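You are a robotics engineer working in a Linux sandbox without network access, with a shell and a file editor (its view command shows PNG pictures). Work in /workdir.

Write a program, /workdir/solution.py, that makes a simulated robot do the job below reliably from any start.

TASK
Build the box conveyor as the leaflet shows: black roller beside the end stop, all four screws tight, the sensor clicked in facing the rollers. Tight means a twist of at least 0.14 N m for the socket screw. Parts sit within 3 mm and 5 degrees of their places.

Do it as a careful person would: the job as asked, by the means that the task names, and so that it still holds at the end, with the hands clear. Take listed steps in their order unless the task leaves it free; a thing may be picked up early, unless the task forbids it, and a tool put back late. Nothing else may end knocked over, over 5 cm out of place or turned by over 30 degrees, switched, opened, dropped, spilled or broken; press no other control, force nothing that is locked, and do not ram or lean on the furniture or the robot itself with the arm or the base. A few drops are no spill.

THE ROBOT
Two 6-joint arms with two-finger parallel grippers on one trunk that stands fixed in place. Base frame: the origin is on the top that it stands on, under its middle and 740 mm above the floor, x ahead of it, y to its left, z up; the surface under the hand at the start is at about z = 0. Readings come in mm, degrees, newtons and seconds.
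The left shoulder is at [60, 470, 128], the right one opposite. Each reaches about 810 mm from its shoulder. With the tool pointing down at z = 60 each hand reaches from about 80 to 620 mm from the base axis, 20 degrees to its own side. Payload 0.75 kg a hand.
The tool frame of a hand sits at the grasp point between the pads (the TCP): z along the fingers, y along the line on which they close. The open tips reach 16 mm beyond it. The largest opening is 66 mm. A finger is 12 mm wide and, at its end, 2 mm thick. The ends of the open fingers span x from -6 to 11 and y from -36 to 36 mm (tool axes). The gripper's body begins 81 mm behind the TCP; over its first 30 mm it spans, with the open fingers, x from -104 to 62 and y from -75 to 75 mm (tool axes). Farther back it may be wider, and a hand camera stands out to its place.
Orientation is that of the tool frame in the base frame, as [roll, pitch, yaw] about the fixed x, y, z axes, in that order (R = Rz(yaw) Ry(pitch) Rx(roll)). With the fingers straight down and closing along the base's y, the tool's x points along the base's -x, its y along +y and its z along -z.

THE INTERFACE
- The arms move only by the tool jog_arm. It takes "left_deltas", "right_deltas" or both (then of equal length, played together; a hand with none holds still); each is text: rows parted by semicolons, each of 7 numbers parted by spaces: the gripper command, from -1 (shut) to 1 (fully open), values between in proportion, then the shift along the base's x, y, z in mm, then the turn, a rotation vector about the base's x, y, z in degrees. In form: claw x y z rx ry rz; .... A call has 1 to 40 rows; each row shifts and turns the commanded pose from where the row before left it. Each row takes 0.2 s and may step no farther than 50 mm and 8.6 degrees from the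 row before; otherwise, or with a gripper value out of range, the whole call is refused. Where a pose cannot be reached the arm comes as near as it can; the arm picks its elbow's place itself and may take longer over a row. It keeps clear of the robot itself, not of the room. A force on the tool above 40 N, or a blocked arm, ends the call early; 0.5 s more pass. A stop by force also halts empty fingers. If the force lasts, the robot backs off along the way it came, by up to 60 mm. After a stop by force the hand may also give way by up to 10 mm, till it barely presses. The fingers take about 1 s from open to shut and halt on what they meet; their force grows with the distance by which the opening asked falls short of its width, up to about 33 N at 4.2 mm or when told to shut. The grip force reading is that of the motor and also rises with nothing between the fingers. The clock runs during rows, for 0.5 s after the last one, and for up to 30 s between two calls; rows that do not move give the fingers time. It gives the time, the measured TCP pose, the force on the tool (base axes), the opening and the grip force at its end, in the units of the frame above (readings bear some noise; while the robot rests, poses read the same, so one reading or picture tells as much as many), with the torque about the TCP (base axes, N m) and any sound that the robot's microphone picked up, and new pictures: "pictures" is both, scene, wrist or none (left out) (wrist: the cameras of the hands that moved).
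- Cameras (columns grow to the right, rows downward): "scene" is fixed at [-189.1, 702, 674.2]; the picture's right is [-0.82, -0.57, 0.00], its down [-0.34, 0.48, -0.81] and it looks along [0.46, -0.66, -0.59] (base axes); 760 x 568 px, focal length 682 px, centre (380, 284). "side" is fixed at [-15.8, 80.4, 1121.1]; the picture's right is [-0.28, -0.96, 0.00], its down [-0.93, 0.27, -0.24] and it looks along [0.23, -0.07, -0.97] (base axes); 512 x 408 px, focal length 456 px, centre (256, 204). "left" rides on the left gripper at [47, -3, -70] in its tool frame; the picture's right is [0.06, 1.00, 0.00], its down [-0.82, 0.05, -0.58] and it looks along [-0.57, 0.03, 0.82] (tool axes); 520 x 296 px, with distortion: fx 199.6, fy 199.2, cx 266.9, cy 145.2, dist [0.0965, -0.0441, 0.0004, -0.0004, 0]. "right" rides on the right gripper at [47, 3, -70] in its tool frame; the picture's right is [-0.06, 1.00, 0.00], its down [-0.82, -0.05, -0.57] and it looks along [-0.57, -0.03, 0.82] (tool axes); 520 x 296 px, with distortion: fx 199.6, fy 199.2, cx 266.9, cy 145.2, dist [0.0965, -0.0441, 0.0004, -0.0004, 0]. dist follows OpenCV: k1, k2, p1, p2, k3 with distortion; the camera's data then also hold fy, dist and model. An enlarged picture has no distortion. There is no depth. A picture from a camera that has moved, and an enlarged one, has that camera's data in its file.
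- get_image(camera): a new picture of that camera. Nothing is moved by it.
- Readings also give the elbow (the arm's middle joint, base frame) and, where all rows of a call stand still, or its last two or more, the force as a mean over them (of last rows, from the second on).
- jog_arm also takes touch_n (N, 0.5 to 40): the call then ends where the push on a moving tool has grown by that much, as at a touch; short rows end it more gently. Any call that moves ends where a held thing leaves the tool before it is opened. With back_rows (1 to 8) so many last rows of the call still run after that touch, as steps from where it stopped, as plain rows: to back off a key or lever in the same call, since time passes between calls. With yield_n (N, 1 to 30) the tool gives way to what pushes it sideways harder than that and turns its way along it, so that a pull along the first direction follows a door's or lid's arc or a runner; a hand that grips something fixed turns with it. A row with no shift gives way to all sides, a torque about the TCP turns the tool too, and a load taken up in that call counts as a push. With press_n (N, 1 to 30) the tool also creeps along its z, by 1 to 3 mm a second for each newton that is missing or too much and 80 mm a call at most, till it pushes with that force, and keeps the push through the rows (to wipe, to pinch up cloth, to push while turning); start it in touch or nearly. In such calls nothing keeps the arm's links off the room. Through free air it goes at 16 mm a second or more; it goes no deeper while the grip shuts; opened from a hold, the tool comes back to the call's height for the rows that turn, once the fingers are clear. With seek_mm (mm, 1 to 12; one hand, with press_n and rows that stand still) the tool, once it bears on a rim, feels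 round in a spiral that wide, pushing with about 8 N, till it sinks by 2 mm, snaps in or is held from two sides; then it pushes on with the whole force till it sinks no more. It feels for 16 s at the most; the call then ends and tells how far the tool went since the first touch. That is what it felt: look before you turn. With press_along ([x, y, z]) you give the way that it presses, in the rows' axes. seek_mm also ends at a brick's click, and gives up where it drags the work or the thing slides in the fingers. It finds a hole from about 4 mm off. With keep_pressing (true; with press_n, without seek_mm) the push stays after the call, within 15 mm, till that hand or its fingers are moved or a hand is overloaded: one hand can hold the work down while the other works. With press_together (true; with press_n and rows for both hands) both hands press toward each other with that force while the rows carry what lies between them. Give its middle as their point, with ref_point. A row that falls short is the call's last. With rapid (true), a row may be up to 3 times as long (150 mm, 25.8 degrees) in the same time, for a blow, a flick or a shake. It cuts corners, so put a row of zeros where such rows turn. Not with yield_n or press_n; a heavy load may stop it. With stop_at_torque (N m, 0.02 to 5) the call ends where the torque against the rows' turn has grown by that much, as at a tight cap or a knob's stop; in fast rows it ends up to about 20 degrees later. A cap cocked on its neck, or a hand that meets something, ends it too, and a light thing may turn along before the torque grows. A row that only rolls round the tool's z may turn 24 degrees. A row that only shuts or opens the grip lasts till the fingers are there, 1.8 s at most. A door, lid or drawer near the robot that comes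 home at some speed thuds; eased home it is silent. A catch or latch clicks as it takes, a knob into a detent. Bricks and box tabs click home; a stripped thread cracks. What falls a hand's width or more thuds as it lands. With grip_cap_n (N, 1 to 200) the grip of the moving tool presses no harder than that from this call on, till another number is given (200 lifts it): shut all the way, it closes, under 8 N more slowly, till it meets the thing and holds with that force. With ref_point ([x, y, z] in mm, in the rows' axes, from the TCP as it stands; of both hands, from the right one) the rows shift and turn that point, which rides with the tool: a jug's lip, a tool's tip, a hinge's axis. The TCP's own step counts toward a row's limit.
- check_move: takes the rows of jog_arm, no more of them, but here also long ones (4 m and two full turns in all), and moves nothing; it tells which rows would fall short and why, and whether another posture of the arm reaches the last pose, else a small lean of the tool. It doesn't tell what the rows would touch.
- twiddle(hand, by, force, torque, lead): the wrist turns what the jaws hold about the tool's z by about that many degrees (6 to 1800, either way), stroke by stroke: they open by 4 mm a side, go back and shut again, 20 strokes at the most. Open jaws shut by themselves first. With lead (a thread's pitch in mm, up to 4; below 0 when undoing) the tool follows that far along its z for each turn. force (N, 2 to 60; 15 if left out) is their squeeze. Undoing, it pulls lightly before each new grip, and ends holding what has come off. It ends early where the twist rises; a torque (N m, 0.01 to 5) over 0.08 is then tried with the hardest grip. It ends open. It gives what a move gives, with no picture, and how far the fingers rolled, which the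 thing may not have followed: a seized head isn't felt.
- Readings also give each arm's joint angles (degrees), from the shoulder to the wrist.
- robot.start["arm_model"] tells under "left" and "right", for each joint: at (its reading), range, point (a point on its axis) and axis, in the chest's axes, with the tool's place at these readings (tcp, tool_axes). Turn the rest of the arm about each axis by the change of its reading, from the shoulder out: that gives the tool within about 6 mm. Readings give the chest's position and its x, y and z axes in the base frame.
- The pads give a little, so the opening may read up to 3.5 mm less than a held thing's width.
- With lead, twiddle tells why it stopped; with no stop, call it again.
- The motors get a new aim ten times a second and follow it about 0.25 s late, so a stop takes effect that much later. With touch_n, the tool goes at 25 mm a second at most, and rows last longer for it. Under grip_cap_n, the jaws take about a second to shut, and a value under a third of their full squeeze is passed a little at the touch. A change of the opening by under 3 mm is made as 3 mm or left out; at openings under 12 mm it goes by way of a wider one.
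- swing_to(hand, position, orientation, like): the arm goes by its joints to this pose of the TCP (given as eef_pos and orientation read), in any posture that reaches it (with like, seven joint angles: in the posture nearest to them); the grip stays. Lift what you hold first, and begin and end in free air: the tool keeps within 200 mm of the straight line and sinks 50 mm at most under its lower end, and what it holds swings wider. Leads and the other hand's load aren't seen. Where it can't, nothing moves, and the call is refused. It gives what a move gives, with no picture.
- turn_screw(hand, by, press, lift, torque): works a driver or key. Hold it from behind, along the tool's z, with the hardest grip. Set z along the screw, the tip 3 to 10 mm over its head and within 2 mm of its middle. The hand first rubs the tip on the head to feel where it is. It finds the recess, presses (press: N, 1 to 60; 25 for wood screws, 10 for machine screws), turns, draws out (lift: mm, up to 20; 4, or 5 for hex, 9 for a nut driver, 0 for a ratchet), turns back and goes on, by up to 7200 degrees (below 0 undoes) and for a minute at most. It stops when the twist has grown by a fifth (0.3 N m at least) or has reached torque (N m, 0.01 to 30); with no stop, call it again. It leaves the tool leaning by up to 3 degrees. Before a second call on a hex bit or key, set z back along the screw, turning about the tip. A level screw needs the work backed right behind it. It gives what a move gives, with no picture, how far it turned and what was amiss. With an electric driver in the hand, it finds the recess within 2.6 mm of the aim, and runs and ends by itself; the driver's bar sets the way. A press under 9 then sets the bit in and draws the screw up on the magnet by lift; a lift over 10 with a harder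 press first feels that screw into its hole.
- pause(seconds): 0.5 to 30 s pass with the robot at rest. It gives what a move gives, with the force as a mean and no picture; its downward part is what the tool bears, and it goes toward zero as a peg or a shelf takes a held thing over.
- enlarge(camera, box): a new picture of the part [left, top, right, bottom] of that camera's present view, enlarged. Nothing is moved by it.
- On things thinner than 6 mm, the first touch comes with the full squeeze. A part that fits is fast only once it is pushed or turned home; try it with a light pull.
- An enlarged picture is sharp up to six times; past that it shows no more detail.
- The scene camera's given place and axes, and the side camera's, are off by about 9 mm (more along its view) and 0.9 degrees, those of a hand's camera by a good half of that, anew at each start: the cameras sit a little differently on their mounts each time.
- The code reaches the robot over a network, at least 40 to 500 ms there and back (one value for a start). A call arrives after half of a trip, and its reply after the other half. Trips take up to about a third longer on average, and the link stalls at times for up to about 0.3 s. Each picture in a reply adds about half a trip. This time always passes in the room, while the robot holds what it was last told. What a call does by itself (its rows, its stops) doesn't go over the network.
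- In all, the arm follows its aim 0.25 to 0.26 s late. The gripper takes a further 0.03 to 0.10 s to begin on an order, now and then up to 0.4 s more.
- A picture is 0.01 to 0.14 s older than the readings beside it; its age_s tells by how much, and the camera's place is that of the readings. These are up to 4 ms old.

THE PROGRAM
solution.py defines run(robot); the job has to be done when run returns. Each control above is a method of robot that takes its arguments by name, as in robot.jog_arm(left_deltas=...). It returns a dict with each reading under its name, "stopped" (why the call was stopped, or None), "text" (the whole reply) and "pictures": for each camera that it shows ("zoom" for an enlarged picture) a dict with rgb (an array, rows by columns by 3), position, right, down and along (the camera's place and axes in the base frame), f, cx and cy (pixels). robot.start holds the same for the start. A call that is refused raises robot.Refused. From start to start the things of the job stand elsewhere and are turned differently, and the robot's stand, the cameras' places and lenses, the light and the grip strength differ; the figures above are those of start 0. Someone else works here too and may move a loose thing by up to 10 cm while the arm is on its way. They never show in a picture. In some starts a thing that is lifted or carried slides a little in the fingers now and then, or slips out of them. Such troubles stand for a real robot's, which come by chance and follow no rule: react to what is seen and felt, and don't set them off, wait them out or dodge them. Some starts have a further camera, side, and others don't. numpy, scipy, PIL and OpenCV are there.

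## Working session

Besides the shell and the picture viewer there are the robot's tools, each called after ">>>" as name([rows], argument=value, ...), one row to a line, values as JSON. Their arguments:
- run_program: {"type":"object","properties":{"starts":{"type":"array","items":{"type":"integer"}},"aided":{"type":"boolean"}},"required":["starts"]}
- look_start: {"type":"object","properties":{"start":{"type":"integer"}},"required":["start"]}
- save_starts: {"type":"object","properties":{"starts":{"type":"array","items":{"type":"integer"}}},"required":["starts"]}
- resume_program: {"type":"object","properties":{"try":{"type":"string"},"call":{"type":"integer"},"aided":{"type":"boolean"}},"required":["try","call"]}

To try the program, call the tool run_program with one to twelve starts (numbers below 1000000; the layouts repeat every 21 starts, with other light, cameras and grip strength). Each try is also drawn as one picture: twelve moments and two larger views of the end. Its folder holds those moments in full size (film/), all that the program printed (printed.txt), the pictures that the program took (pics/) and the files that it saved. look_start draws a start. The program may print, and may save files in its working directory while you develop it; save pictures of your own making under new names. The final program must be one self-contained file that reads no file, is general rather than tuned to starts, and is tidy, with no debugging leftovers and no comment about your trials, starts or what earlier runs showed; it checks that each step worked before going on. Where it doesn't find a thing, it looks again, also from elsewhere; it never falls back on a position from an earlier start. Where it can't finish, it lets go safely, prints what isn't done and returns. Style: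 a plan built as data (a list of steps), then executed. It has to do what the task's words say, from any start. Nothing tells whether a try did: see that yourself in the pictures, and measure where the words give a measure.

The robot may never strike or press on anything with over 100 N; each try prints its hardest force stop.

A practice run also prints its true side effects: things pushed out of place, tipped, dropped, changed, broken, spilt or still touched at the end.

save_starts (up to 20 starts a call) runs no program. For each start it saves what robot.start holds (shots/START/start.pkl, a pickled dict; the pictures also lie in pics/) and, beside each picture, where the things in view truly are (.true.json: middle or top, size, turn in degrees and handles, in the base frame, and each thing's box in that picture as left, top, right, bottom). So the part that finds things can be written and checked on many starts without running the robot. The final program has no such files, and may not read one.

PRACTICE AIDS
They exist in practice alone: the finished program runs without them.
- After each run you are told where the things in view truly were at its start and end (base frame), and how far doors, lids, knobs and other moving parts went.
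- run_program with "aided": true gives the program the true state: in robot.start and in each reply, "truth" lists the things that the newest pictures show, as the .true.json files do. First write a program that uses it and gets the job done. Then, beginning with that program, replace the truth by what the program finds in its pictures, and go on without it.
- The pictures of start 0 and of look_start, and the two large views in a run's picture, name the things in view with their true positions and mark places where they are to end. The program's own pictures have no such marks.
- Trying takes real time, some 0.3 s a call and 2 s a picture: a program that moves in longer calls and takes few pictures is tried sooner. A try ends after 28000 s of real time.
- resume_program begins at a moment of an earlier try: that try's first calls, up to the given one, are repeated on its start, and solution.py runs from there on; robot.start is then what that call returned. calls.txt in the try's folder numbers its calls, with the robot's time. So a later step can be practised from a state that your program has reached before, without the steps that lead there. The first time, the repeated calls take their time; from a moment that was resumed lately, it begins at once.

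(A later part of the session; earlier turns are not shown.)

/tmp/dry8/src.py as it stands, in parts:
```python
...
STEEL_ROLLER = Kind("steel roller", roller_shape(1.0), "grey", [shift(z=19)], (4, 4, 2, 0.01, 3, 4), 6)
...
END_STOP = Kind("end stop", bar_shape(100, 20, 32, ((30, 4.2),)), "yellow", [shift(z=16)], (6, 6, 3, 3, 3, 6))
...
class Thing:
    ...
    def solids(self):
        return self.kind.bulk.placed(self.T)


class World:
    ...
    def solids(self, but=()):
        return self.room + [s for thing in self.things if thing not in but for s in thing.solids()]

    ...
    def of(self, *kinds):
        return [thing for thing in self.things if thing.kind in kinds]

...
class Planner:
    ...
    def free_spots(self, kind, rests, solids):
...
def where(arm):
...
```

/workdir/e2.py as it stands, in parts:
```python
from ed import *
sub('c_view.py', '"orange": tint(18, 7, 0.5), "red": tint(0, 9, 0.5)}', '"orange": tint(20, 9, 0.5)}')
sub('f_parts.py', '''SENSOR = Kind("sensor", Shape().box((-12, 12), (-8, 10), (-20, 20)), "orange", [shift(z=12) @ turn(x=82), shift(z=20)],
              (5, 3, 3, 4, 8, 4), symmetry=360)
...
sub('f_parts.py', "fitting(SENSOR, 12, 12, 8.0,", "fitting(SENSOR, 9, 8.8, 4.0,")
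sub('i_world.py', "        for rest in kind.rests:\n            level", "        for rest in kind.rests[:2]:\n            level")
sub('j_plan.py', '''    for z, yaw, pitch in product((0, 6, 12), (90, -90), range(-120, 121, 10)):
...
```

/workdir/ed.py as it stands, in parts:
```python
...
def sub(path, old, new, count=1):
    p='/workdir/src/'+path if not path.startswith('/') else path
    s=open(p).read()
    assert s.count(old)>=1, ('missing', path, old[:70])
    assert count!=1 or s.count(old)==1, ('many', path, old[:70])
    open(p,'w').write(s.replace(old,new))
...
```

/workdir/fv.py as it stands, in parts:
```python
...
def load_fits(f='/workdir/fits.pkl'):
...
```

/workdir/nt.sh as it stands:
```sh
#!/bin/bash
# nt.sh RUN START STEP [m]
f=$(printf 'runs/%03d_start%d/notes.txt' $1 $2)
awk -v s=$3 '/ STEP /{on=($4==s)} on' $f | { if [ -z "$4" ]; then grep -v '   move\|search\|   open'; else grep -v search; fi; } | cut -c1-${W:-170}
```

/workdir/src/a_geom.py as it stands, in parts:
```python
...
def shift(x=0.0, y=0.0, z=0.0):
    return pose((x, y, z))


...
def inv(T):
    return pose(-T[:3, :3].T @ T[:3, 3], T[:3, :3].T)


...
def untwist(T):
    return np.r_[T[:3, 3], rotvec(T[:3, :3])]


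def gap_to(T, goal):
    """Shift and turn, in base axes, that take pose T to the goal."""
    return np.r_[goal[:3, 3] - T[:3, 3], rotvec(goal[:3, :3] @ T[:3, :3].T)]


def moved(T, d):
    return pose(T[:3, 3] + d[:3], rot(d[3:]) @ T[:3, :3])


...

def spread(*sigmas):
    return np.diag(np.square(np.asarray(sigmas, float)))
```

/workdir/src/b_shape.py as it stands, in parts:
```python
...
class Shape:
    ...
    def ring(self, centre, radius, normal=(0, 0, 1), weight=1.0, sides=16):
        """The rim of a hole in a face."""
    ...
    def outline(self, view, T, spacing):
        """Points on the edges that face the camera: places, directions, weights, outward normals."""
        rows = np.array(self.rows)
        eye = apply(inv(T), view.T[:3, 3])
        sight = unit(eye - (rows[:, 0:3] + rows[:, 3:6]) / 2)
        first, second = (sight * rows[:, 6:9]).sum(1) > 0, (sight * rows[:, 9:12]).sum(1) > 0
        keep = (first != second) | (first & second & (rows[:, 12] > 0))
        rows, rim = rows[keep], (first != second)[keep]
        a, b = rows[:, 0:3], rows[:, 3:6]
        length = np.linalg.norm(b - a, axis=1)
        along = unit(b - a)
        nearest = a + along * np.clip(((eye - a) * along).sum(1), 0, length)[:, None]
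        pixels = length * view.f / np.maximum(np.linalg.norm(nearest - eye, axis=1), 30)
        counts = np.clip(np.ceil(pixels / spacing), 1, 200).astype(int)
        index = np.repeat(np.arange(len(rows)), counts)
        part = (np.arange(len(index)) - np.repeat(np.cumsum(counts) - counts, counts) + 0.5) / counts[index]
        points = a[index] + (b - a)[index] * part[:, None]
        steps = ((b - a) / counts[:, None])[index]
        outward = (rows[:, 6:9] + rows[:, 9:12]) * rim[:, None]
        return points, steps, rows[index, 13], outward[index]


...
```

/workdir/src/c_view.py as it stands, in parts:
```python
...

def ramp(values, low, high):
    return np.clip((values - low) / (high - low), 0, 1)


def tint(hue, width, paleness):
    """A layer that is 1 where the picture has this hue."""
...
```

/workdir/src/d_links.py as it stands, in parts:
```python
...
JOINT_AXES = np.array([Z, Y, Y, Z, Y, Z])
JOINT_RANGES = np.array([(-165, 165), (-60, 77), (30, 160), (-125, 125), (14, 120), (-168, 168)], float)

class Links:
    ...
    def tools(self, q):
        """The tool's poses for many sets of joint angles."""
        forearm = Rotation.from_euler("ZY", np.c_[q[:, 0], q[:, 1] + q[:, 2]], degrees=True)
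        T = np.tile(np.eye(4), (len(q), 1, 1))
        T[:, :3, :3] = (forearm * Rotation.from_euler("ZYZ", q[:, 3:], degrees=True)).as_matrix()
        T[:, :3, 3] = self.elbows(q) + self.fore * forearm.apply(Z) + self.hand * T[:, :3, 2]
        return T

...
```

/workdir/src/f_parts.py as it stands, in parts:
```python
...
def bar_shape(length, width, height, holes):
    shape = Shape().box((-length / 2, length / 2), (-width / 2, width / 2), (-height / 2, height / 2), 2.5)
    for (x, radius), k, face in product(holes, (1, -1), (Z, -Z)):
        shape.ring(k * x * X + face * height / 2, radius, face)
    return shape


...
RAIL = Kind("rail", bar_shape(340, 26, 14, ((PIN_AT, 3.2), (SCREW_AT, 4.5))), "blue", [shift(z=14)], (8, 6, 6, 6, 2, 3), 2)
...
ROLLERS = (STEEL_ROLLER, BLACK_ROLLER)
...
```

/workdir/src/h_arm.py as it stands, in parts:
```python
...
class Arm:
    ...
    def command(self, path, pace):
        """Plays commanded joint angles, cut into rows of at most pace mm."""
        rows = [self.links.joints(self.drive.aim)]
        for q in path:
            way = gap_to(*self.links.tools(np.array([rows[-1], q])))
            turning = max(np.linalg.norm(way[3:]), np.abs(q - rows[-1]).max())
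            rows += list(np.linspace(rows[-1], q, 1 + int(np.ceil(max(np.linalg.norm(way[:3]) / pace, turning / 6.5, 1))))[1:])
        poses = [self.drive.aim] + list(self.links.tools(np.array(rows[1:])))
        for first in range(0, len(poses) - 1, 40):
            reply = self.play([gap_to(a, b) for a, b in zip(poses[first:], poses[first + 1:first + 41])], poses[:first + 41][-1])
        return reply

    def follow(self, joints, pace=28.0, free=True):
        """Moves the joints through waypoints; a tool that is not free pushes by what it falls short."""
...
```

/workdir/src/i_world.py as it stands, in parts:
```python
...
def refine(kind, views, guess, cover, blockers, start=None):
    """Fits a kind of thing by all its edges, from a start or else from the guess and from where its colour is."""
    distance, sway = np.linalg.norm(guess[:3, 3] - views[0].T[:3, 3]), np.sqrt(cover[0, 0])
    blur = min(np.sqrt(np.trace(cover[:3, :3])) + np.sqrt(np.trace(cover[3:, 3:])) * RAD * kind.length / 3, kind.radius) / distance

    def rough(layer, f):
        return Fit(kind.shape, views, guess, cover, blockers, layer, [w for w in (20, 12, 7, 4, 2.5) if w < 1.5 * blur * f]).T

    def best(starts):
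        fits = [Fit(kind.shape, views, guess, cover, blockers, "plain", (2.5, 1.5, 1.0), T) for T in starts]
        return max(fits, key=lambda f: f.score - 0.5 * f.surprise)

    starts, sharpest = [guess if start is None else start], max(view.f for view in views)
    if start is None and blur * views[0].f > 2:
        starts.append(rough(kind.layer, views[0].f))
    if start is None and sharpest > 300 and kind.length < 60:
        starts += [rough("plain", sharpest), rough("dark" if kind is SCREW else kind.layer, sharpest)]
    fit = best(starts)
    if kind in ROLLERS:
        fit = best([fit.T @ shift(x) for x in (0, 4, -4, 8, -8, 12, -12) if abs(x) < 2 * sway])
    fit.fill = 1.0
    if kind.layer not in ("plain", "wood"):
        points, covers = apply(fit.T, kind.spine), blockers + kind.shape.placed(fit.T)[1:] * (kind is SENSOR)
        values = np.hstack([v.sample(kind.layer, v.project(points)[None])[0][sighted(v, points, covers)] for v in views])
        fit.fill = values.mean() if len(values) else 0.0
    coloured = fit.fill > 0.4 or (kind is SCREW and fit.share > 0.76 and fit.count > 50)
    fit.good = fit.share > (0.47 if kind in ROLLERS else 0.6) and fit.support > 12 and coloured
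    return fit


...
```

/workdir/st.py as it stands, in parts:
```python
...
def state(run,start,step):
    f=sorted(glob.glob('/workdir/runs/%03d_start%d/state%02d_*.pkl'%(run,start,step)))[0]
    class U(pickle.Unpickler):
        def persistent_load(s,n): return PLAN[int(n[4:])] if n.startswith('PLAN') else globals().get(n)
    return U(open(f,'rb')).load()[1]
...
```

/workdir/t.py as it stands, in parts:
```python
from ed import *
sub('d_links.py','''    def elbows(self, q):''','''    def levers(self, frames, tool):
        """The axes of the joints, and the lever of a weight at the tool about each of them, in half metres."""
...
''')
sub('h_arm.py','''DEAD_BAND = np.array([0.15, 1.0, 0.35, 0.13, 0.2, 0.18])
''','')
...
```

```bash
cd /workdir; cp -r src src_bak_026; cat > e1.py <<'E'
from ed import *
sub('b_shape.py', '''        first, second = (sight * rows[:, 6:9]).sum(1) > 0, (sight * rows[:, 9:12]).sum(1) > 0
        keep = (first != second) | (first & second & (rows[:, 12] > 0))
        rows, rim = rows[keep], (first != second)[keep]
''', '''        first, second = (sight * rows[:, 6:9]).sum(1), (sight * rows[:, 9:12]).sum(1)
        rim = (first > 0) != (second > 0)
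        rows[:, 13] *= np.where(rim, 1.0, rows[:, 12] * ramp(np.minimum(first, second), 0.03, 0.2))
        rows, rim = rows[rows[:, 13] > 0], rim[rows[:, 13] > 0]
''')
sub('c_view.py', '''def ramp(values, low, high):
    return np.clip((values - low) / (high - low), 0, 1)


''', '')
sub('a_geom.py', '''def spread(*sigmas):''', '''def ramp(values, low, high):
    return np.clip((values - low) / (high - low), 0, 1)


def spread(*sigmas):''')
sub('f_parts.py', 'shape.ring(k * x * X + face * height / 2, radius, face)', 'shape.ring(k * x * X + face * height / 2, radius, face, 2.5)')
sub('i_world.py', '''    if kind in ROLLERS:
        fit = best([fit.T @ shift(x) for x in (0, 4, -4, 8, -8, 12, -12) if abs(x) < 2 * sway])''', '''    if kind in (RAIL, *ROLLERS):
        fit = best([fit.T @ shift(x) for x in (0, 4, -4, 8, -8, 12, -12) if abs(x) < 3 * sway])''')
sub('d_links.py', '(30, 160)', '(36, 139)')
sub('h_arm.py', '''        poses = [self.drive.aim] + list(self.links.tools(np.array(rows[1:])))
''', '''        poses = [self.drive.aim]
        for T in self.links.tools(np.array(rows[1:])):
            way = gap_to(poses[-1], T)
            count = int(max(np.linalg.norm(way[:3]) / 48, np.linalg.norm(way[3:]) / 8.3)) + 1
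            poses += [moved(poses[-1], way * k / count) for k in range(1, count + 1)]
''')
E
python3 e1.py; cat dev.py | head -30; cat > t5.py <<'E'
from fv import *
F=load_fits()
for i,o in enumerate(F):
    f=refine(RAIL,o['views'],o['guess'],o['cover'],o['blockers'],o['start'])
    print(i,o['call'],np.sqrt(np.diag(o['cover'])).round(1),'%.2f/%d'%(o['share'],o['count']),'-> %.2f/%d'%(f.share,f.count),untwist(inv(o['T'])@f.T).round(1), untwist(inv(o['guess'])@f.T).round(1))
E
./mk.sh; python3 t5.py
```

```text
import glob,pickle,numpy as np,cv2,time
np.set_printoptions(precision=2,suppress=True,linewidth=200)
exec(open('/workdir/head.py').read())
for _f in sorted(glob.glob('/workdir/src/*.py')): exec(compile(open(_f).read(),_f,'exec'))
from lg import *
from mont import mont
def undist(p):
    if 'dist' not in p: return p
    K=np.array([[p['f'],0,p['cx']-.5],[0,p['fy'],p['cy']-.5],[0,0,1]]); s=1.25
    K2=np.array([[p['f']*s,0,p['cx']*s-.5],[0,p['f']*s,p['cy']*s-.5],[0,0,1]])
    m=cv2.initUndistortRectifyMap(K,np.array(p['dist']),None,K2,(650,370),cv2.CV_32FC1)
    q=dict(p); q['rgb']=cv2.remap(p['rgb'],m[0],m[1],cv2.INTER_CUBIC,borderMode=cv2.BORDER_REPLICATE); q.update(f=p['f']*s,cx=p['cx']*s,cy=p['cy']*s); del q['dist']
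    q['blind']=(m[0]<1)|(m[0]>518)|(m[1]<1)|(m[1]>294)
    return q
def draw(view,items,scale=1.5,blockers=(),img=None):
    im=cv2.resize(np.clip(view.rgb[:,:,::-1],0,255).astype(np.uint8) if img is None else img,None,fx=scale,fy=scale,interpolation=cv2.INTER_CUBIC).copy()
    for k,(shape,T) in enumerate(items):
        m=Marks(view,shape,T,2,blockers,'plain',3.0)
        for p in m.pixels: 
            x,y=np.round((p+.5)*scale-.5).astype(int); im[max(y,0):y+1,max(x,0):x+1]=[(0,0,255),(0,255,255),(255,0,255),(0,255,0),(255,255,0)][k%5]
            if scale>=1.5: im[max(y,0):y+2,max(x,0):x+2]=im[y,x]
    return im
def tool(st,h): return pose(st[h+'_eef_pos'],Rotation.from_euler('xyz',st[h+'_orientation'],degrees=True).as_matrix())
0 287 [8. 6. 6. 6. 2. 3.] 0.88/155 -> 0.88/177 [ 0.1 -0.  -0.3 -0.4 -0.   0. ] [-1.1 -0.2  2.1  3.1  0.1  0.1]
1 287 [8. 6. 6. 6. 2. 3.] 0.84/223 -> 0.88/178 [-7.   0.6 -1.7  4.3 -0.7 -0. ] [-11.1  -0.2   2.    3.2   0.1   0.1]
2 287 [8. 6. 6. 6. 2. 3.] 0.88/155 -> 0.88/177 [ 0.1 -0.  -0.3 -0.4 -0.   0. ] [ 8.8 -0.2  2.3  3.1  0.1  0.1]
3 287 [11.4  8.6  8.5  8.5  2.8  4.3] 0.84/224 -> 0.88/177 [-6.9  0.6 -1.6  4.5 -0.6 -0. ] [-7.3  0.7 -1.6  4.5 -0.5 -0. ]
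4 303 [2.9 0.5 2.3 1.  4.  1. ] 0.83/270 -> 0.87/320 [-6.2  0.  -0.1  0.3 -0.1 -0. ] [-7.3  0.  -2.3  0.2 -0.9 -0.1]
```

```bash
cd /workdir; cat st.py; cat > t6.py <<'E'
from st import *
for run,start,step in ((26,8,9),(26,1,9),(26,7,9),(26,2,9),(26,6,9),(26,8,2),(26,1,2)):
    job=state(run,start,step); w=job.world
    rail=w.of(RAIL)[0]
    for kind in (RAIL,END_STOP,STEEL_ROLLER):
        sp=list(job.planner.free_spots(kind,kind.rests[:3],w.solids([rail])))
        print(start,step,kind.name,len(sp),[tuple(s[:2,3].round()) for s,r in sp[:6]] if kind is RAIL else '')
E
python3 t6.py
```

```text
from dev import *
import sys, __main__
def state(run,start,step):
    f=sorted(glob.glob('/workdir/runs/%03d_start%d/state%02d_*.pkl'%(run,start,step)))[0]
    class U(pickle.Unpickler):
        def persistent_load(s,n): return PLAN[int(n[4:])] if n.startswith('PLAN') else globals().get(n)
    return U(open(f,'rb')).load()[1]
if __name__=='__main__':
    job=state(*map(int,sys.argv[1:4]))
    for t in job.world.things: print(t.kind.name, t.T[:3,3], round(heading(t.T[:3,0])))
8 9 rail 84 [(np.float64(163.0), np.float64(-92.0)), (np.float64(123.0), np.float64(-161.0)), (np.float64(118.0), np.float64(105.0)), (np.float64(92.0), np.float64(10.0)), (np.float64(456.0), np.float64(-414.0)), (np.float64(106.0), np.float64(-16.0))]
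8 9 end stop 607 
8 9 steel roller 536 
1 9 rail 42 [(np.float64(428.0), np.float64(-429.0)), (np.float64(118.0), np.float64(49.0)), (np.float64(147.0), np.float64(52.0)), (np.float64(101.0), np.float64(26.0)), (np.float64(120.0), np.float64(43.0)), (np.float64(94.0), np.float64(68.0))]
1 9 end stop 467 
1 9 steel roller 419 
7 9 rail 32 [(np.float64(97.0), np.float64(-64.0)), (np.float64(104.0), np.float64(64.0)), (np.float64(110.0), np.float64(-4.0)), (np.float64(98.0), np.float64(42.0)), (np.float64(361.0), np.float64(-382.0)), (np.float64(122.0), np.float64(-11.0))]
7 9 end stop 239 
7 9 steel roller 171 
2 9 rail 49 [(np.float64(103.0), np.float64(174.0)), (np.float64(132.0), np.float64(-67.0)), (np.float64(166.0), np.float64(-309.0)), (np.float64(450.0), np.float64(-346.0)), (np.float64(408.0), np.float64(387.0)), (np.float64(99.0), np.float64(99.0))]
2 9 end stop 479 
2 9 steel roller 390 
6 9 rail 49 [(np.float64(119.0), np.float64(-121.0)), (np.float64(421.0), np.float64(417.0)), (np.float64(460.0), np.float64(381.0)), (np.float64(459.0), np.float64(394.0)), (np.float64(468.0), np.float64(381.0)), (np.float64(441.0), np.float64(420.0))]
6 9 end stop 382 
6 9 steel roller 323 
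8 2 rail 84 [(np.float64(163.0), np.float64(-92.0)), (np.float64(123.0), np.float64(-161.0)), (np.float64(118.0), np.float64(105.0)), (np.float64(92.0), np.float64(10.0)), (np.float64(456.0), np.float64(-414.0)), (np.float64(106.0), np.float64(-16.0))]
8 2 end stop 609 
8 2 steel roller 537 
1 2 rail 16 [(np.float64(453.0), np.float64(-399.0)), (np.float64(103.0), np.float64(174.0)), (np.float64(412.0), np.float64(-402.0)), (np.float64(186.0), np.float64(-399.0)), (np.float64(466.0), np.float64(-414.0)), (np.float64(454.0), np.float64(-402.0))]
1 2 end stop 317 
1 2 steel roller 260 
```

>>> run_program(starts=[0,3,4,9,11,13,14,16], aided=true)

```text
start 0: the program ran to its end; ended at 1896 s after 1205 calls; force stops 1, the hardest at 43 N; side effects: none; picture: runs/027_start0/film.png
truly, at the start (base frame, mm): steel roller middle [296.0, 390.0, 14.0], turned 140.0 degrees; steel roller middle [126.0, 277.0, 22.0], turned -57.0 degrees; steel roller middle [152.0, 236.0, 22.0], turned -57.0 degrees; steel roller middle [178.0, 196.0, 22.0], turned -57.0 degrees; steel roller middle [430.0, 322.0, 18.0], turned -44.0 degrees; steel roller middle [426.0, 233.0, 22.0], turned -91.0 degrees; brake roller middle [426.0, 185.0, 22.0], turned -91.0 degrees; guide rail middle [253.0, -51.0, 13.0], turned -86.0 degrees; guide rail middle [423.0, -235.0, 17.0], turned 97.0 degrees; end stop middle [352.0, -367.0, 16.0], turned -165.0 degrees; socket screw middle [107.0, -245.0, 5.0], turned -143.0 degrees; socket screw middle [242.0, -274.0, 5.0], turned -145.0 degrees; socket screw middle [258.0, -453.0, 18.0], turned -94.0 degrees; socket screw middle [255.0, -491.0, 18.0], turned -94.0 degrees; box sensor middle [395.0, -466.0, 11.0], turned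 -73.0 degrees; rail rest middle [414.0, -91.0, 6.0], turned -93.0 degrees
truly, at the end (base frame, mm): steel roller middle [253.0, -115.0, 40.0], turned -90.0 degrees; steel roller middle [252.0, 85.0, 40.0], turned -90.0 degrees; steel roller middle [254.0, 35.0, 40.0], turned -90.0 degrees; steel roller middle [253.0, -65.0, 40.0], turned -90.0 degrees; steel roller middle [253.0, -165.0, 40.0], turned -90.0 degrees; steel roller middle [252.0, -15.0, 40.0], turned 90.0 degrees; brake roller middle [254.0, -215.0, 40.0], turned 90.0 degrees; guide rail middle [322.0, -65.0, 57.0], turned 90.0 degrees; guide rail middle [184.0, -65.0, 57.0], turned -90.0 degrees; end stop middle [253.0, -255.0, 56.0], turned 90.0 degrees; socket screw middle [184.0, -190.0, 58.0], turned 137.0 degrees; socket screw middle [184.0, 60.0, 58.0], turned -52.0 degrees; socket screw middle [322.0, -190.0, 58.0], turned -172.0 degrees; socket screw middle [322.0, 60.0, 58.0], turned 41.0 degrees; box sensor middle [95.0, -115.0, 11.0], turned 112.0 degrees; roller rest middle [402.0, 316.0, 14.0], turned -53.0 degrees
95 59 46 53 48 49 35 51 122 47 39 35 144 47 140 45 142 80 147 42 423FAIL

start 3: the program ran to its end; ended at 2673 s after 1375 calls; force stops 0; side effects: none; picture: runs/027_start3/film.png
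truly, at the start (base frame, mm): steel roller middle [334.0, 479.0, 14.0], turned -100.0 degrees; steel roller middle [203.0, 305.0, 22.0], turned -86.0 degrees; steel roller middle [206.0, 258.0, 22.0], turned -86.0 degrees; steel roller middle [210.0, 210.0, 22.0], turned -86.0 degrees; steel roller middle [530.0, 378.0, 18.0], turned -65.0 degrees; steel roller middle [510.0, 298.0, 22.0], turned -101.0 degrees; brake roller middle [470.0, 188.0, 14.0], turned -91.0 degrees; guide rail middle [432.0, -15.0, 15.0], turned 99.0 degrees; guide rail middle [526.0, -20.0, 19.0], turned -90.0 degrees; end stop middle [504.0, -275.0, 16.0], turned -83.0 degrees; socket screw middle [425.0, -259.0, 5.0], turned 20.0 degrees; socket screw middle [368.0, -248.0, 5.0], turned 12.0 degrees; socket screw middle [235.0, -339.0, 18.0], turned -92.0 degrees; socket screw middle [234.0, -377.0, 18.0], turned -92.0 degrees; box sensor middle [375.0, -309.0, 11.0], turned 70.0 degrees; roller rest middle [205.0, 282.0, 14.0], turned -86.0 degrees
truly, at the end (base frame, mm): steel roller middle [302.0, 35.0, 40.0], turned 90.0 degrees; steel roller middle [304.0, 135.0, 40.0], turned 90.0 degrees; steel roller middle [304.0, 85.0, 40.0], turned -90.0 degrees; steel roller middle [303.0, -15.0, 40.0], turned -90.0 degrees; steel roller middle [302.0, -115.0, 40.0], turned -90.0 degrees; steel roller middle [303.0, -65.0, 40.0], turned -90.0 degrees; brake roller middle [303.0, -165.0, 40.0], turned -90.0 degrees; guide rail middle [234.0, -15.0, 57.0], turned 90.0 degrees; guide rail middle [372.0, -15.0, 57.0], turned -90.0 degrees; end stop middle [504.0, -275.0, 16.0], turned -83.0 degrees; socket screw middle [372.0, -140.0, 58.0], turned 140.0 degrees; socket screw middle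 [372.0, 110.0, 58.0], turned -128.0 degrees; socket screw middle [231.0, -328.0, 22.0], turned -145.0 degrees; socket screw middle [234.0, -140.0, 58.0], turned -79.0 degrees; box sensor middle [375.0, -309.0, 11.0], turned 70.0 degrees; screw holder middle [235.0, -342.0, 21.0], turned -92.0 degrees
97 0 77 51 48 39 42 61 81 46 544 133 177 78 159 195 152 684FAIL

start 4: the program ran to its end; ended at 1622 s after 1237 calls; force stops 0; side effects: none; picture: runs/027_start4/film.png
truly, at the start (base frame, mm): steel roller middle [241.0, 489.0, 14.0], turned 166.0 degrees; steel roller middle [276.0, 327.0, 22.0], turned -87.0 degrees; steel roller middle [278.0, 279.0, 22.0], turned -87.0 degrees; steel roller middle [280.0, 231.0, 22.0], turned -87.0 degrees; steel roller middle [479.0, 348.0, 22.0], turned -73.0 degrees; steel roller middle [493.0, 302.0, 22.0], turned -73.0 degrees; brake roller middle [507.0, 257.0, 22.0], turned -73.0 degrees; guide rail middle [451.0, -6.0, 19.0], turned -101.0 degrees; guide rail middle [504.0, -8.0, 19.0], turned -102.0 degrees; end stop middle [408.0, -284.0, 16.0], turned 3.0 degrees; socket screw middle [303.0, -247.0, 5.0], turned 133.0 degrees; socket screw middle [365.0, -303.0, 10.0], turned -52.0 degrees; socket screw middle [316.0, -378.0, 18.0], turned -99.0 degrees; socket screw middle [310.0, -416.0, 18.0], turned -99.0 degrees; box sensor middle [473.0, -339.0, 11.0], turned -131.0 degrees; rail rest middle [480.0, -12.0, 6.0], turned -101.0 degrees
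truly, at the end (base frame, mm): steel roller middle [302.0, 135.0, 40.0], turned 90.0 degrees; steel roller middle [302.0, -15.0, 40.0], turned 90.0 degrees; steel roller middle [302.0, -65.0, 40.0], turned 90.0 degrees; steel roller middle [303.0, -115.0, 40.0], turned -90.0 degrees; steel roller middle [304.0, 35.0, 40.0], turned -90.0 degrees; steel roller middle [303.0, 85.0, 40.0], turned -90.0 degrees; brake roller middle [304.0, -165.0, 40.0], turned -90.0 degrees; guide rail middle [372.0, -15.0, 57.0], turned -90.0 degrees; guide rail middle [234.0, -15.0, 57.0], turned -90.0 degrees; end stop middle [303.0, -205.0, 56.0], turned -90.0 degrees; socket screw middle [234.0, -140.0, 58.0], turned -59.0 degrees; socket screw middle [234.0, 110.0, 58.0], turned -108.0 degrees; socket screw middle [372.0, -140.0, 58.0], turned -151.0 degrees; box sensor middle [399.0, -40.0, 66.0], turned -90.0 degrees; hex driver middle [303.0, -458.0, 65.0], turned -98.0 degrees; screw holder middle [314.0, -381.0, 21.0], turned -98.0 degrees
85 0 75 39 39 49 43 90 69 56 49 31 146 44 142 71 131 86 142 33 172 18 4

start 9: the program ran to its end; ended at 3410 s after 1575 calls; force stops 0; side effects: none; picture: runs/027_start9/film.png
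truly, at the start (base frame, mm): steel roller middle [309.0, 492.0, 14.0], turned -109.0 degrees; steel roller middle [275.0, 327.0, 22.0], turned -104.0 degrees; steel roller middle [263.0, 280.0, 22.0], turned -104.0 degrees; steel roller middle [252.0, 234.0, 22.0], turned -104.0 degrees; steel roller middle [518.0, 341.0, 22.0], turned -120.0 degrees; steel roller middle [494.0, 300.0, 22.0], turned -120.0 degrees; brake roller middle [471.0, 258.0, 22.0], turned -120.0 degrees; guide rail middle [331.0, 8.0, 16.0], turned 86.0 degrees; guide rail middle [498.0, -58.0, 19.0], turned 101.0 degrees; end stop middle [427.0, -296.0, 16.0], turned -137.0 degrees; socket screw middle [272.0, -328.0, 18.0], turned -91.0 degrees; socket screw middle [151.0, -152.0, 5.0], turned -94.0 degrees; socket screw middle [271.0, -404.0, 18.0], turned -91.0 degrees; socket screw middle [214.0, -376.0, 5.0], turned 52.0 degrees; box sensor middle [573.0, -336.0, 11.0], turned 110.0 degrees; roller rest middle [269.0, 304.0, 14.0], turned -104.0 degrees
truly, at the end (base frame, mm): steel roller middle [303.0, -65.0, 40.0], turned 90.0 degrees; steel roller middle [302.0, 135.0, 40.0], turned -90.0 degrees; steel roller middle [303.0, 85.0, 40.0], turned 90.0 degrees; steel roller middle [304.0, -15.0, 40.0], turned -90.0 degrees; steel roller middle [303.0, -115.0, 40.0], turned -90.0 degrees; steel roller middle [302.0, 35.0, 40.0], turned -90.0 degrees; brake roller middle [304.0, -165.0, 40.0], turned 90.0 degrees; guide rail middle [372.0, -15.0, 57.0], turned 90.0 degrees; guide rail middle [234.0, -15.0, 57.0], turned 90.0 degrees; end stop middle [427.0, -296.0, 16.0], turned -137.0 degrees; socket screw middle [372.0, -140.0, 58.0], turned -94.0 degrees; socket screw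 middle [234.0, -140.0, 58.0], turned -79.0 degrees; socket screw middle [372.0, 110.0, 58.0], turned 53.0 degrees; socket screw middle [316.0, 90.0, 11.0], turned -7.0 degrees; box sensor middle [573.0, -336.0, 11.0], turned 110.0 degrees; hex driver middle [270.0, -484.0, 65.0], turned -91.0 degrees
101 66 53 46 46 57 45 40 91 197 42 37 178 59 402 52 174 1715FAIL

start 11: the program ran to its end; ended at 1981 s after 1208 calls; force stops 0; side effects: none; picture: runs/027_start11/film.png
truly, at the start (base frame, mm): steel roller middle [284.0, 403.0, 18.0], turned -30.0 degrees; steel roller middle [242.0, 306.0, 22.0], turned -89.0 degrees; steel roller middle [243.0, 258.0, 22.0], turned -89.0 degrees; steel roller middle [248.0, 167.0, 18.0], turned -179.0 degrees; steel roller middle [470.0, 319.0, 18.0], turned 151.0 degrees; steel roller middle [445.0, 231.0, 22.0], turned -88.0 degrees; brake roller middle [447.0, 183.0, 22.0], turned -88.0 degrees; guide rail middle [384.0, -92.0, 14.0], turned 80.0 degrees; guide rail middle [479.0, -78.0, 19.0], turned -93.0 degrees; end stop middle [428.0, -319.0, 16.0], turned 68.0 degrees; socket screw middle [264.0, -429.0, 18.0], turned -102.0 degrees; socket screw middle [89.0, -318.0, 5.0], turned 150.0 degrees; socket screw middle [197.0, -560.0, 5.0], turned -88.0 degrees; box sensor middle [341.0, -313.0, 11.0], turned -95.0 degrees; roller rest middle [242.0, 282.0, 14.0], turned -89.0 degrees; rail rest middle [449.0, -77.0, 6.0], turned -93.0 degrees
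truly, at the end (base frame, mm): steel roller middle [252.0, 85.0, 40.0], turned -90.0 degrees; steel roller middle [252.0, -15.0, 40.0], turned 90.0 degrees; steel roller middle [254.0, -65.0, 40.0], turned -90.0 degrees; steel roller middle [253.0, -165.0, 40.0], turned -90.0 degrees; steel roller middle [252.0, -115.0, 40.0], turned -90.0 degrees; steel roller middle [253.0, 35.0, 40.0], turned -90.0 degrees; brake roller middle [253.0, -215.0, 40.0], turned 90.0 degrees; guide rail middle [184.0, -65.0, 57.0], turned 90.0 degrees; guide rail middle [322.0, -65.0, 57.0], turned 90.0 degrees; end stop middle [428.0, -319.0, 16.0], turned 68.0 degrees; socket screw middle [322.0, 60.0, 58.0], turned -117.0 degrees; socket screw middle [322.0, -190.0, 58.0], turned 107.0 degrees; socket screw middle [184.0, -190.0, 58.0], turned 160.0 degrees; socket screw middle [197.0, -560.0, 5.0], turned -88.0 degrees; box sensor middle [341.0, -313.0, 11.0], turned -95.0 degrees; hex driver middle [240.0, -544.0, 65.0], turned -102.0 degrees
95 0 98 51 36 43 42 48 79 84 54 42 158 236 156 427 176 148FAIL

start 13: the program ran to its end; ended at 342 s after 155 calls; force stops 0; side effects: none; picture: runs/027_start13/film.png
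truly, at the start (base frame, mm): steel roller middle [472.0, 512.0, 14.0], turned -92.0 degrees; steel roller middle [282.0, 378.0, 22.0], turned -89.0 degrees; steel roller middle [283.0, 330.0, 22.0], turned -89.0 degrees; steel roller middle [283.0, 282.0, 22.0], turned -89.0 degrees; steel roller middle [468.0, 377.0, 22.0], turned -101.0 degrees; steel roller middle [459.0, 330.0, 22.0], turned -101.0 degrees; brake roller middle [451.0, 283.0, 22.0], turned -101.0 degrees; guide rail middle [434.0, 41.0, 19.0], turned -91.0 degrees; guide rail middle [494.0, 40.0, 19.0], turned -91.0 degrees; end stop middle [368.0, -201.0, 16.0], turned -71.0 degrees; socket screw middle [304.0, -136.0, 11.0], turned 34.0 degrees; socket screw middle [186.0, -126.0, 5.0], turned 119.0 degrees; socket screw middle [206.0, -317.0, 18.0], turned -95.0 degrees; socket screw middle [202.0, -355.0, 18.0], turned -95.0 degrees; box sensor middle [510.0, -283.0, 11.0], turned 168.0 degrees; roller rest middle [283.0, 354.0, 14.0], turned -89.0 degrees
truly, at the end (base frame, mm): steel roller middle [472.0, 512.0, 14.0], turned -92.0 degrees; steel roller middle [282.0, 378.0, 22.0], turned -89.0 degrees; steel roller middle [283.0, 330.0, 22.0], turned -89.0 degrees; steel roller middle [283.0, 282.0, 22.0], turned -89.0 degrees; steel roller middle [468.0, 377.0, 22.0], turned -101.0 degrees; steel roller middle [459.0, 330.0, 22.0], turned -101.0 degrees; brake roller middle [451.0, 283.0, 22.0], turned -101.0 degrees; guide rail middle [434.0, 41.0, 19.0], turned -91.0 degrees; guide rail middle [494.0, 40.0, 19.0], turned -91.0 degrees; end stop middle [368.0, -201.0, 16.0], turned -71.0 degrees; socket screw middle [304.0, -136.0, 11.0], turned 34.0 degrees; socket screw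 middle [186.0, -126.0, 5.0], turned 119.0 degrees; socket screw middle [206.0, -317.0, 18.0], turned -95.0 degrees; socket screw middle [202.0, -355.0, 18.0], turned -95.0 degrees; box sensor middle [510.0, -283.0, 11.0], turned 168.0 degrees; roller rest middle [283.0, 354.0, 14.0], turned -89.0 degrees
96 244FAIL

start 14: the program ran to its end; ended at 1928 s after 1373 calls; force stops 0; side effects: none; picture: runs/027_start14/film.png
truly, at the start (base frame, mm): steel roller middle [231.0, 452.0, 14.0], turned -63.0 degrees; steel roller middle [261.0, 291.0, 22.0], turned -79.0 degrees; steel roller middle [270.0, 244.0, 22.0], turned -79.0 degrees; steel roller middle [279.0, 196.0, 22.0], turned -79.0 degrees; steel roller middle [471.0, 375.0, 22.0], turned -96.0 degrees; steel roller middle [466.0, 327.0, 22.0], turned -96.0 degrees; brake roller middle [461.0, 279.0, 22.0], turned -96.0 degrees; guide rail middle [453.0, -33.0, 19.0], turned -81.0 degrees; guide rail middle [518.0, -76.0, 19.0], turned -87.0 degrees; end stop middle [427.0, -285.0, 16.0], turned -147.0 degrees; socket screw middle [293.0, -241.0, 18.0], turned -87.0 degrees; socket screw middle [330.0, -265.0, 11.0], turned -31.0 degrees; socket screw middle [177.0, -399.0, 5.0], turned -170.0 degrees; socket screw middle [215.0, -505.0, 5.0], turned -175.0 degrees; box sensor middle [416.0, -385.0, 11.0], turned 42.0 degrees; roller rest middle [266.0, 267.0, 14.0], turned -79.0 degrees
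truly, at the end (base frame, mm): steel roller middle [303.0, 135.0, 40.0], turned 90.0 degrees; steel roller middle [303.0, 85.0, 40.0], turned -90.0 degrees; steel roller middle [304.0, 35.0, 40.0], turned 90.0 degrees; steel roller middle [302.0, -115.0, 40.0], turned 90.0 degrees; steel roller middle [302.0, -65.0, 40.0], turned -90.0 degrees; steel roller middle [304.0, -15.0, 40.0], turned -90.0 degrees; brake roller middle [303.0, -165.0, 40.0], turned -90.0 degrees; guide rail middle [234.0, -15.0, 57.0], turned -90.0 degrees; guide rail middle [372.0, -15.0, 57.0], turned -90.0 degrees; end stop middle [303.0, -205.0, 56.0], turned -90.0 degrees; socket screw middle [372.0, -140.0, 58.0], turned 66.0 degrees; socket screw middle [234.0, 110.0, 58.0], turned 78.0 degrees; socket screw middle [372.0, 110.0, 58.0], turned -160.0 degrees; socket screw middle [234.0, -140.0, 58.0], turned -76.0 degrees; box sensor middle [399.0, -40.0, 66.0], turned -90.0 degrees; hex driver middle [301.0, -397.0, 65.0], turned -86.0 degrees
91 0 86 52 34 37 30 43 79 37 31 46 171 44 235 123 140 292 187 41 93 21 4

start 16: the program ran to its end; ended at 3109 s after 1616 calls; force stops 0; side effects: none; picture: runs/027_start16/film.png
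truly, at the start (base frame, mm): steel roller middle [412.0, 469.0, 14.0], turned -55.0 degrees; steel roller middle [239.0, 319.0, 22.0], turned -81.0 degrees; steel roller middle [247.0, 272.0, 22.0], turned -81.0 degrees; steel roller middle [290.0, 172.0, 20.0], turned -178.0 degrees; steel roller middle [511.0, 354.0, 22.0], turned -104.0 degrees; steel roller middle [499.0, 308.0, 22.0], turned -104.0 degrees; brake roller middle [487.0, 261.0, 22.0], turned -104.0 degrees; guide rail middle [447.0, -71.0, 19.0], turned -96.0 degrees; guide rail middle [507.0, -78.0, 19.0], turned -96.0 degrees; end stop middle [353.0, -330.0, 16.0], turned -75.0 degrees; socket screw middle [219.0, -311.0, 18.0], turned -85.0 degrees; socket screw middle [276.0, -249.0, 5.0], turned -171.0 degrees; socket screw middle [225.0, -386.0, 18.0], turned -85.0 degrees; socket screw middle [228.0, -424.0, 18.0], turned -85.0 degrees; box sensor middle [453.0, -380.0, 11.0], turned -77.0 degrees; rail rest middle [477.0, -74.0, 6.0], turned -96.0 degrees
truly, at the end (base frame, mm): steel roller middle [304.0, -65.0, 40.0], turned -90.0 degrees; steel roller middle [304.0, 85.0, 40.0], turned -90.0 degrees; steel roller middle [304.0, -15.0, 40.0], turned 90.0 degrees; steel roller middle [304.0, -115.0, 40.0], turned -90.0 degrees; steel roller middle [304.0, 35.0, 40.0], turned 90.0 degrees; steel roller middle [304.0, 135.0, 40.0], turned 90.0 degrees; brake roller middle [303.0, -165.0, 40.0], turned 90.0 degrees; guide rail middle [234.0, -15.0, 57.0], turned -90.0 degrees; guide rail middle [372.0, -15.0, 57.0], turned -90.0 degrees; end stop middle [303.0, -205.0, 56.0], turned 90.0 degrees; socket screw middle [372.0, -140.0, 58.0], turned 85.0 degrees; socket screw middle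 [234.0, 110.0, 58.0], turned 160.0 degrees; socket screw middle [372.0, 110.0, 58.0], turned 82.0 degrees; socket screw middle [234.0, -140.0, 58.0], turned -74.0 degrees; box sensor middle [393.0, -40.0, 67.0], turned -90.0 degrees; hex driver middle [230.0, -468.0, 65.0], turned -85.0 degrees
95 61 43 59 59 47 34 55 98 44 64 43 171 51 172 47 151 55 183 44 1523FAIL
```

```bash
cd /workdir; tail -n 70 /tmp/mon.txt | awk 'NR%6==0'; for s in 0 3 4 9 11 13 14 16; do echo "== $s"; grep '!!' runs/027_start$s/notes.txt | cut -d' ' -f4- | cut -c1-130 | uniq -c; done
```

```text
== 0
      1 set the sensor: the sensor is not where it was
      1 set the sensor: the right arm was stopped: stopped in row 2 (right hand): the force on the tool passed its limit at 43 N (the read
== 3
      1 seat rail 2: the left arm was stopped: stopped in row 16 (left hand): the held thing left the tool; the commanded pose is now the 
      3 seat rail 2: no rail is in sight
      1 set screw 1: the screw is not where it was
      1 tighten screw 1: the screw cannot be made out in its hole
      1 set screw 2: the screw is not where it was
     20 set screw 4: the screw is not where it was
== 4
      1 seat rail 1: the fingers missed the rail
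      1 seat rail 2: the fingers missed the rail
      1 set screw 3: the screw is not where it was
== 9
      2 set screw 4: the fingers missed the screw
      3 set screw 4: the screw is not where it was
      1 set screw 4: no screw is in sight
      3 set screw 4: the screw is not where it was
      2 set screw 4: no screw is in sight
== 11
      3 set screw 2: the screw is not where it was
      6 set screw 3: the screw is not where it was
     20 set screw 4: no hand can get hold of the screw
== 13
      1 clear the frame: no hand can get hold of the screw
      1 clear the frame: the fingers missed the screw
     18 clear the frame: no hand can get hold of the screw
== 14
      1 tighten screw 1: the screw cannot be made out in its hole
      1 tighten screw 2: the screw cannot be made out in its hole
      1 set screw 3: the screw is not where it was
      1 set screw 4: the screw is not where it was
      1 set screw 4: no hand can get hold of the screw
== 16
      1 set the sensor: the sensor is not where it was
     10 set the sensor: no sensor is in sighttail: cannot open '/tmp/mon.txt' for reading: No such file or directory
```

```bash
cd /workdir; W=200 ./nt.sh 27 13 1 m | head -50; python3 st.py 27 13 1
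```

```text
46 96s STEP 1 clear the frame
47 128s    open r 66.00 gap 66.0
48 134s    move r tool 271.8 -137.1 73.7 miss -0.6 1.2 -1.0 F 2 3 6 
50 134s   confirm True screw 301.3 -131.1 13.4 err -2.7 4.9 2.4 fits scr:0.68/187/1.0
50 134s !! clear the frame: no hand can get hold of the screw
51 137s    move r tool 271.0 -137.5 117.8 miss -0.5 -0.3 -0.2 F 1 -1 -10 
51 137s  plan right screw 301.3 -131.1 13.4 cost 26 tilt 32 hold 9 0 20 -0 -132 -0 open 21 spot 119 -136 6
52 141s    open r 21 gap 21.4
53 144s    move r tool 266.1 -103.6 61.0 miss -1.0 0.4 -1.4 F 2 4 6 
55 144s   confirm True screw 301.6 -131.0 11.4 err -2.4 5.0 0.4 fits scr:0.82/191/1.0
56 147s    move r tool 277.5 -110.7 40.6 miss 0.5 -0.1 -0.4 F 0 4 6 
58 147s   confirm True screw 301.9 -131.2 10.9 err -2.1 4.8 -0.1 fits scr:0.82/200/0.9
59 149s    move r tool 285.8 -114.1 31.9 miss 2.2 1.4 3.7 F 2 9 12 
60 150s    move r tool 286.3 -114.4 31.5 miss 2.7 1.1 3.3 F 6 12 14 
61 151s    move r tool 286.2 -114.3 31.4 miss 2.6 1.2 3.2 F 5 7 14 
62 152s    move r tool 286.4 -113.9 31.0 miss 2.8 1.5 2.8 F 7 12 18 
63 153s    open r 21 gap 20.8
64 155s    move r tool 261.9 -101.9 61.6 miss -3.7 -2.0 -6.8 F 0 -4 -10 
64 155s !! clear the frame: the fingers missed the screw
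65 156s    move r tool 259.4 -101.9 104.1 miss -2.5 0.1 -2.5 F -0 -3 -9 
66 160s    open r 66.00 gap 65.7
67 164s    move r tool 293.6 -102.2 73.9 miss -0.5 -0.2 -1.9 F 2 5 6 
69 164s   confirm True screw 301.8 -130.4 12.3 err -2.2 5.6 1.3 fits scr:0.72/183/1.0
69 164s !! clear the frame: no hand can get hold of the screw
70 167s    move r tool 294.6 -102.4 118.6 miss 0.8 -0.6 -0.8 F -2 -3 -10 
71 169s    open r 66.00 gap 65.7
72 177s    move r tool 301.4 -129.1 84.7 miss -0.4 1.2 0.8 F 9 14 -2 
74 177s   confirm True screw 302.2 -130.6 12.6 err -1.8 5.4 1.6 fits scr:0.73/169/0.9
74 177s !! clear the frame: no hand can get hold of the screw
75 180s    move r tool 301.6 -128.7 130.0 miss 0.3 0.4 0.5 F -2 -0 -10 
76 182s    open r 66.00 gap 65.7
77 184s    move r tool 302.7 -130.8 81.9 miss 0.5 -0.2 -2.3 F 2 3 7 
79 184s   confirm True screw 302.0 -130.7 12.5 err -2.0 5.3 1.5 fits scr:0.80/186/1.0
79 184s !! clear the frame: no hand can get hold of the screw
80 187s    move r tool 303.4 -130.5 127.7 miss 0.7 0.3 0.7 F -2 -1 -10 
81 190s    open r 66.00 gap 65.7
82 192s    move r tool 301.6 -131.1 81.9 miss -0.5 -0.3 -2.1 F 3 3 6 
84 192s   confirm True screw 302.0 -130.7 12.4 err -2.0 5.3 1.4 fits scr:0.81/186/1.0
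84 192s !! clear the frame: no hand can get hold of the screw
85 195s    move r tool 300.9 -130.8 127.0 miss -0.7 0.3 0.0 F -1 -1 -10 
86 197s    open r 66.00 gap 65.7
87 200s    move r tool 303.2 -131.2 82.0 miss 1.2 -0.4 -1.9 F 2 4 7 
89 200s   confirm True screw 302.0 -131.0 12.2 err -2.0 5.0 1.2 fits scr:0.81/187/1.0
89 200s !! clear the frame: no hand can get hold of the screw
90 203s    move r tool 303.6 -131.4 127.3 miss 0.4 -0.3 0.2 F -1 -1 -9 
91 205s    open r 66.00 gap 65.7
92 209s    move r tool 301.9 -130.3 81.5 miss -0.1 0.7 -2.2 F 1 1 5 
94 209s   confirm True screw 302.0 -130.6 12.4 err -2.0 5.4 1.4 fits scr:0.76/186/1.0
94 209s !! clear the frame: no hand can get hold of the screw
95 212s    move r tool 301.3 -129.6 126.2 miss -0.5 0.7 -0.1 F -2 -1 -10 
frame [297.75  40.45   0.05] -89
rail [429.7   48.29  17.68] 90
rail [491.99  48.77  17.07] 90
steel roller [457.6  384.89  22.  ] 170
steel roller [274.22 285.47  22.  ] -1
steel roller [271.73 383.2   22.  ] 2
steel roller [458.78 518.18  13.96] 1
steel roller [273.01 333.07  22.  ] 0
steel roller [449.36 336.59  22.  ] 169
black roller [441.66 291.45  22.  ] 169
end stop [ 366.39 -194.13   16.  ] 20
sensor [ 509.45 -274.45   12.69] 168
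screw holder [ 205.27 -316.46   -0.04] -94
rail rest [458.39  48.43   0.63] 90
roller rest [272.34 359.    -0.11] 91
roller rest [449.47 337.25  -1.39] 80
screw [ 205.58 -313.5    15.19] 0
screw [ 202.82 -351.79   15.38] 0
screw [ 302.02 -130.58   12.62] -114
screw [ 183.24 -121.93    5.93] -29
```

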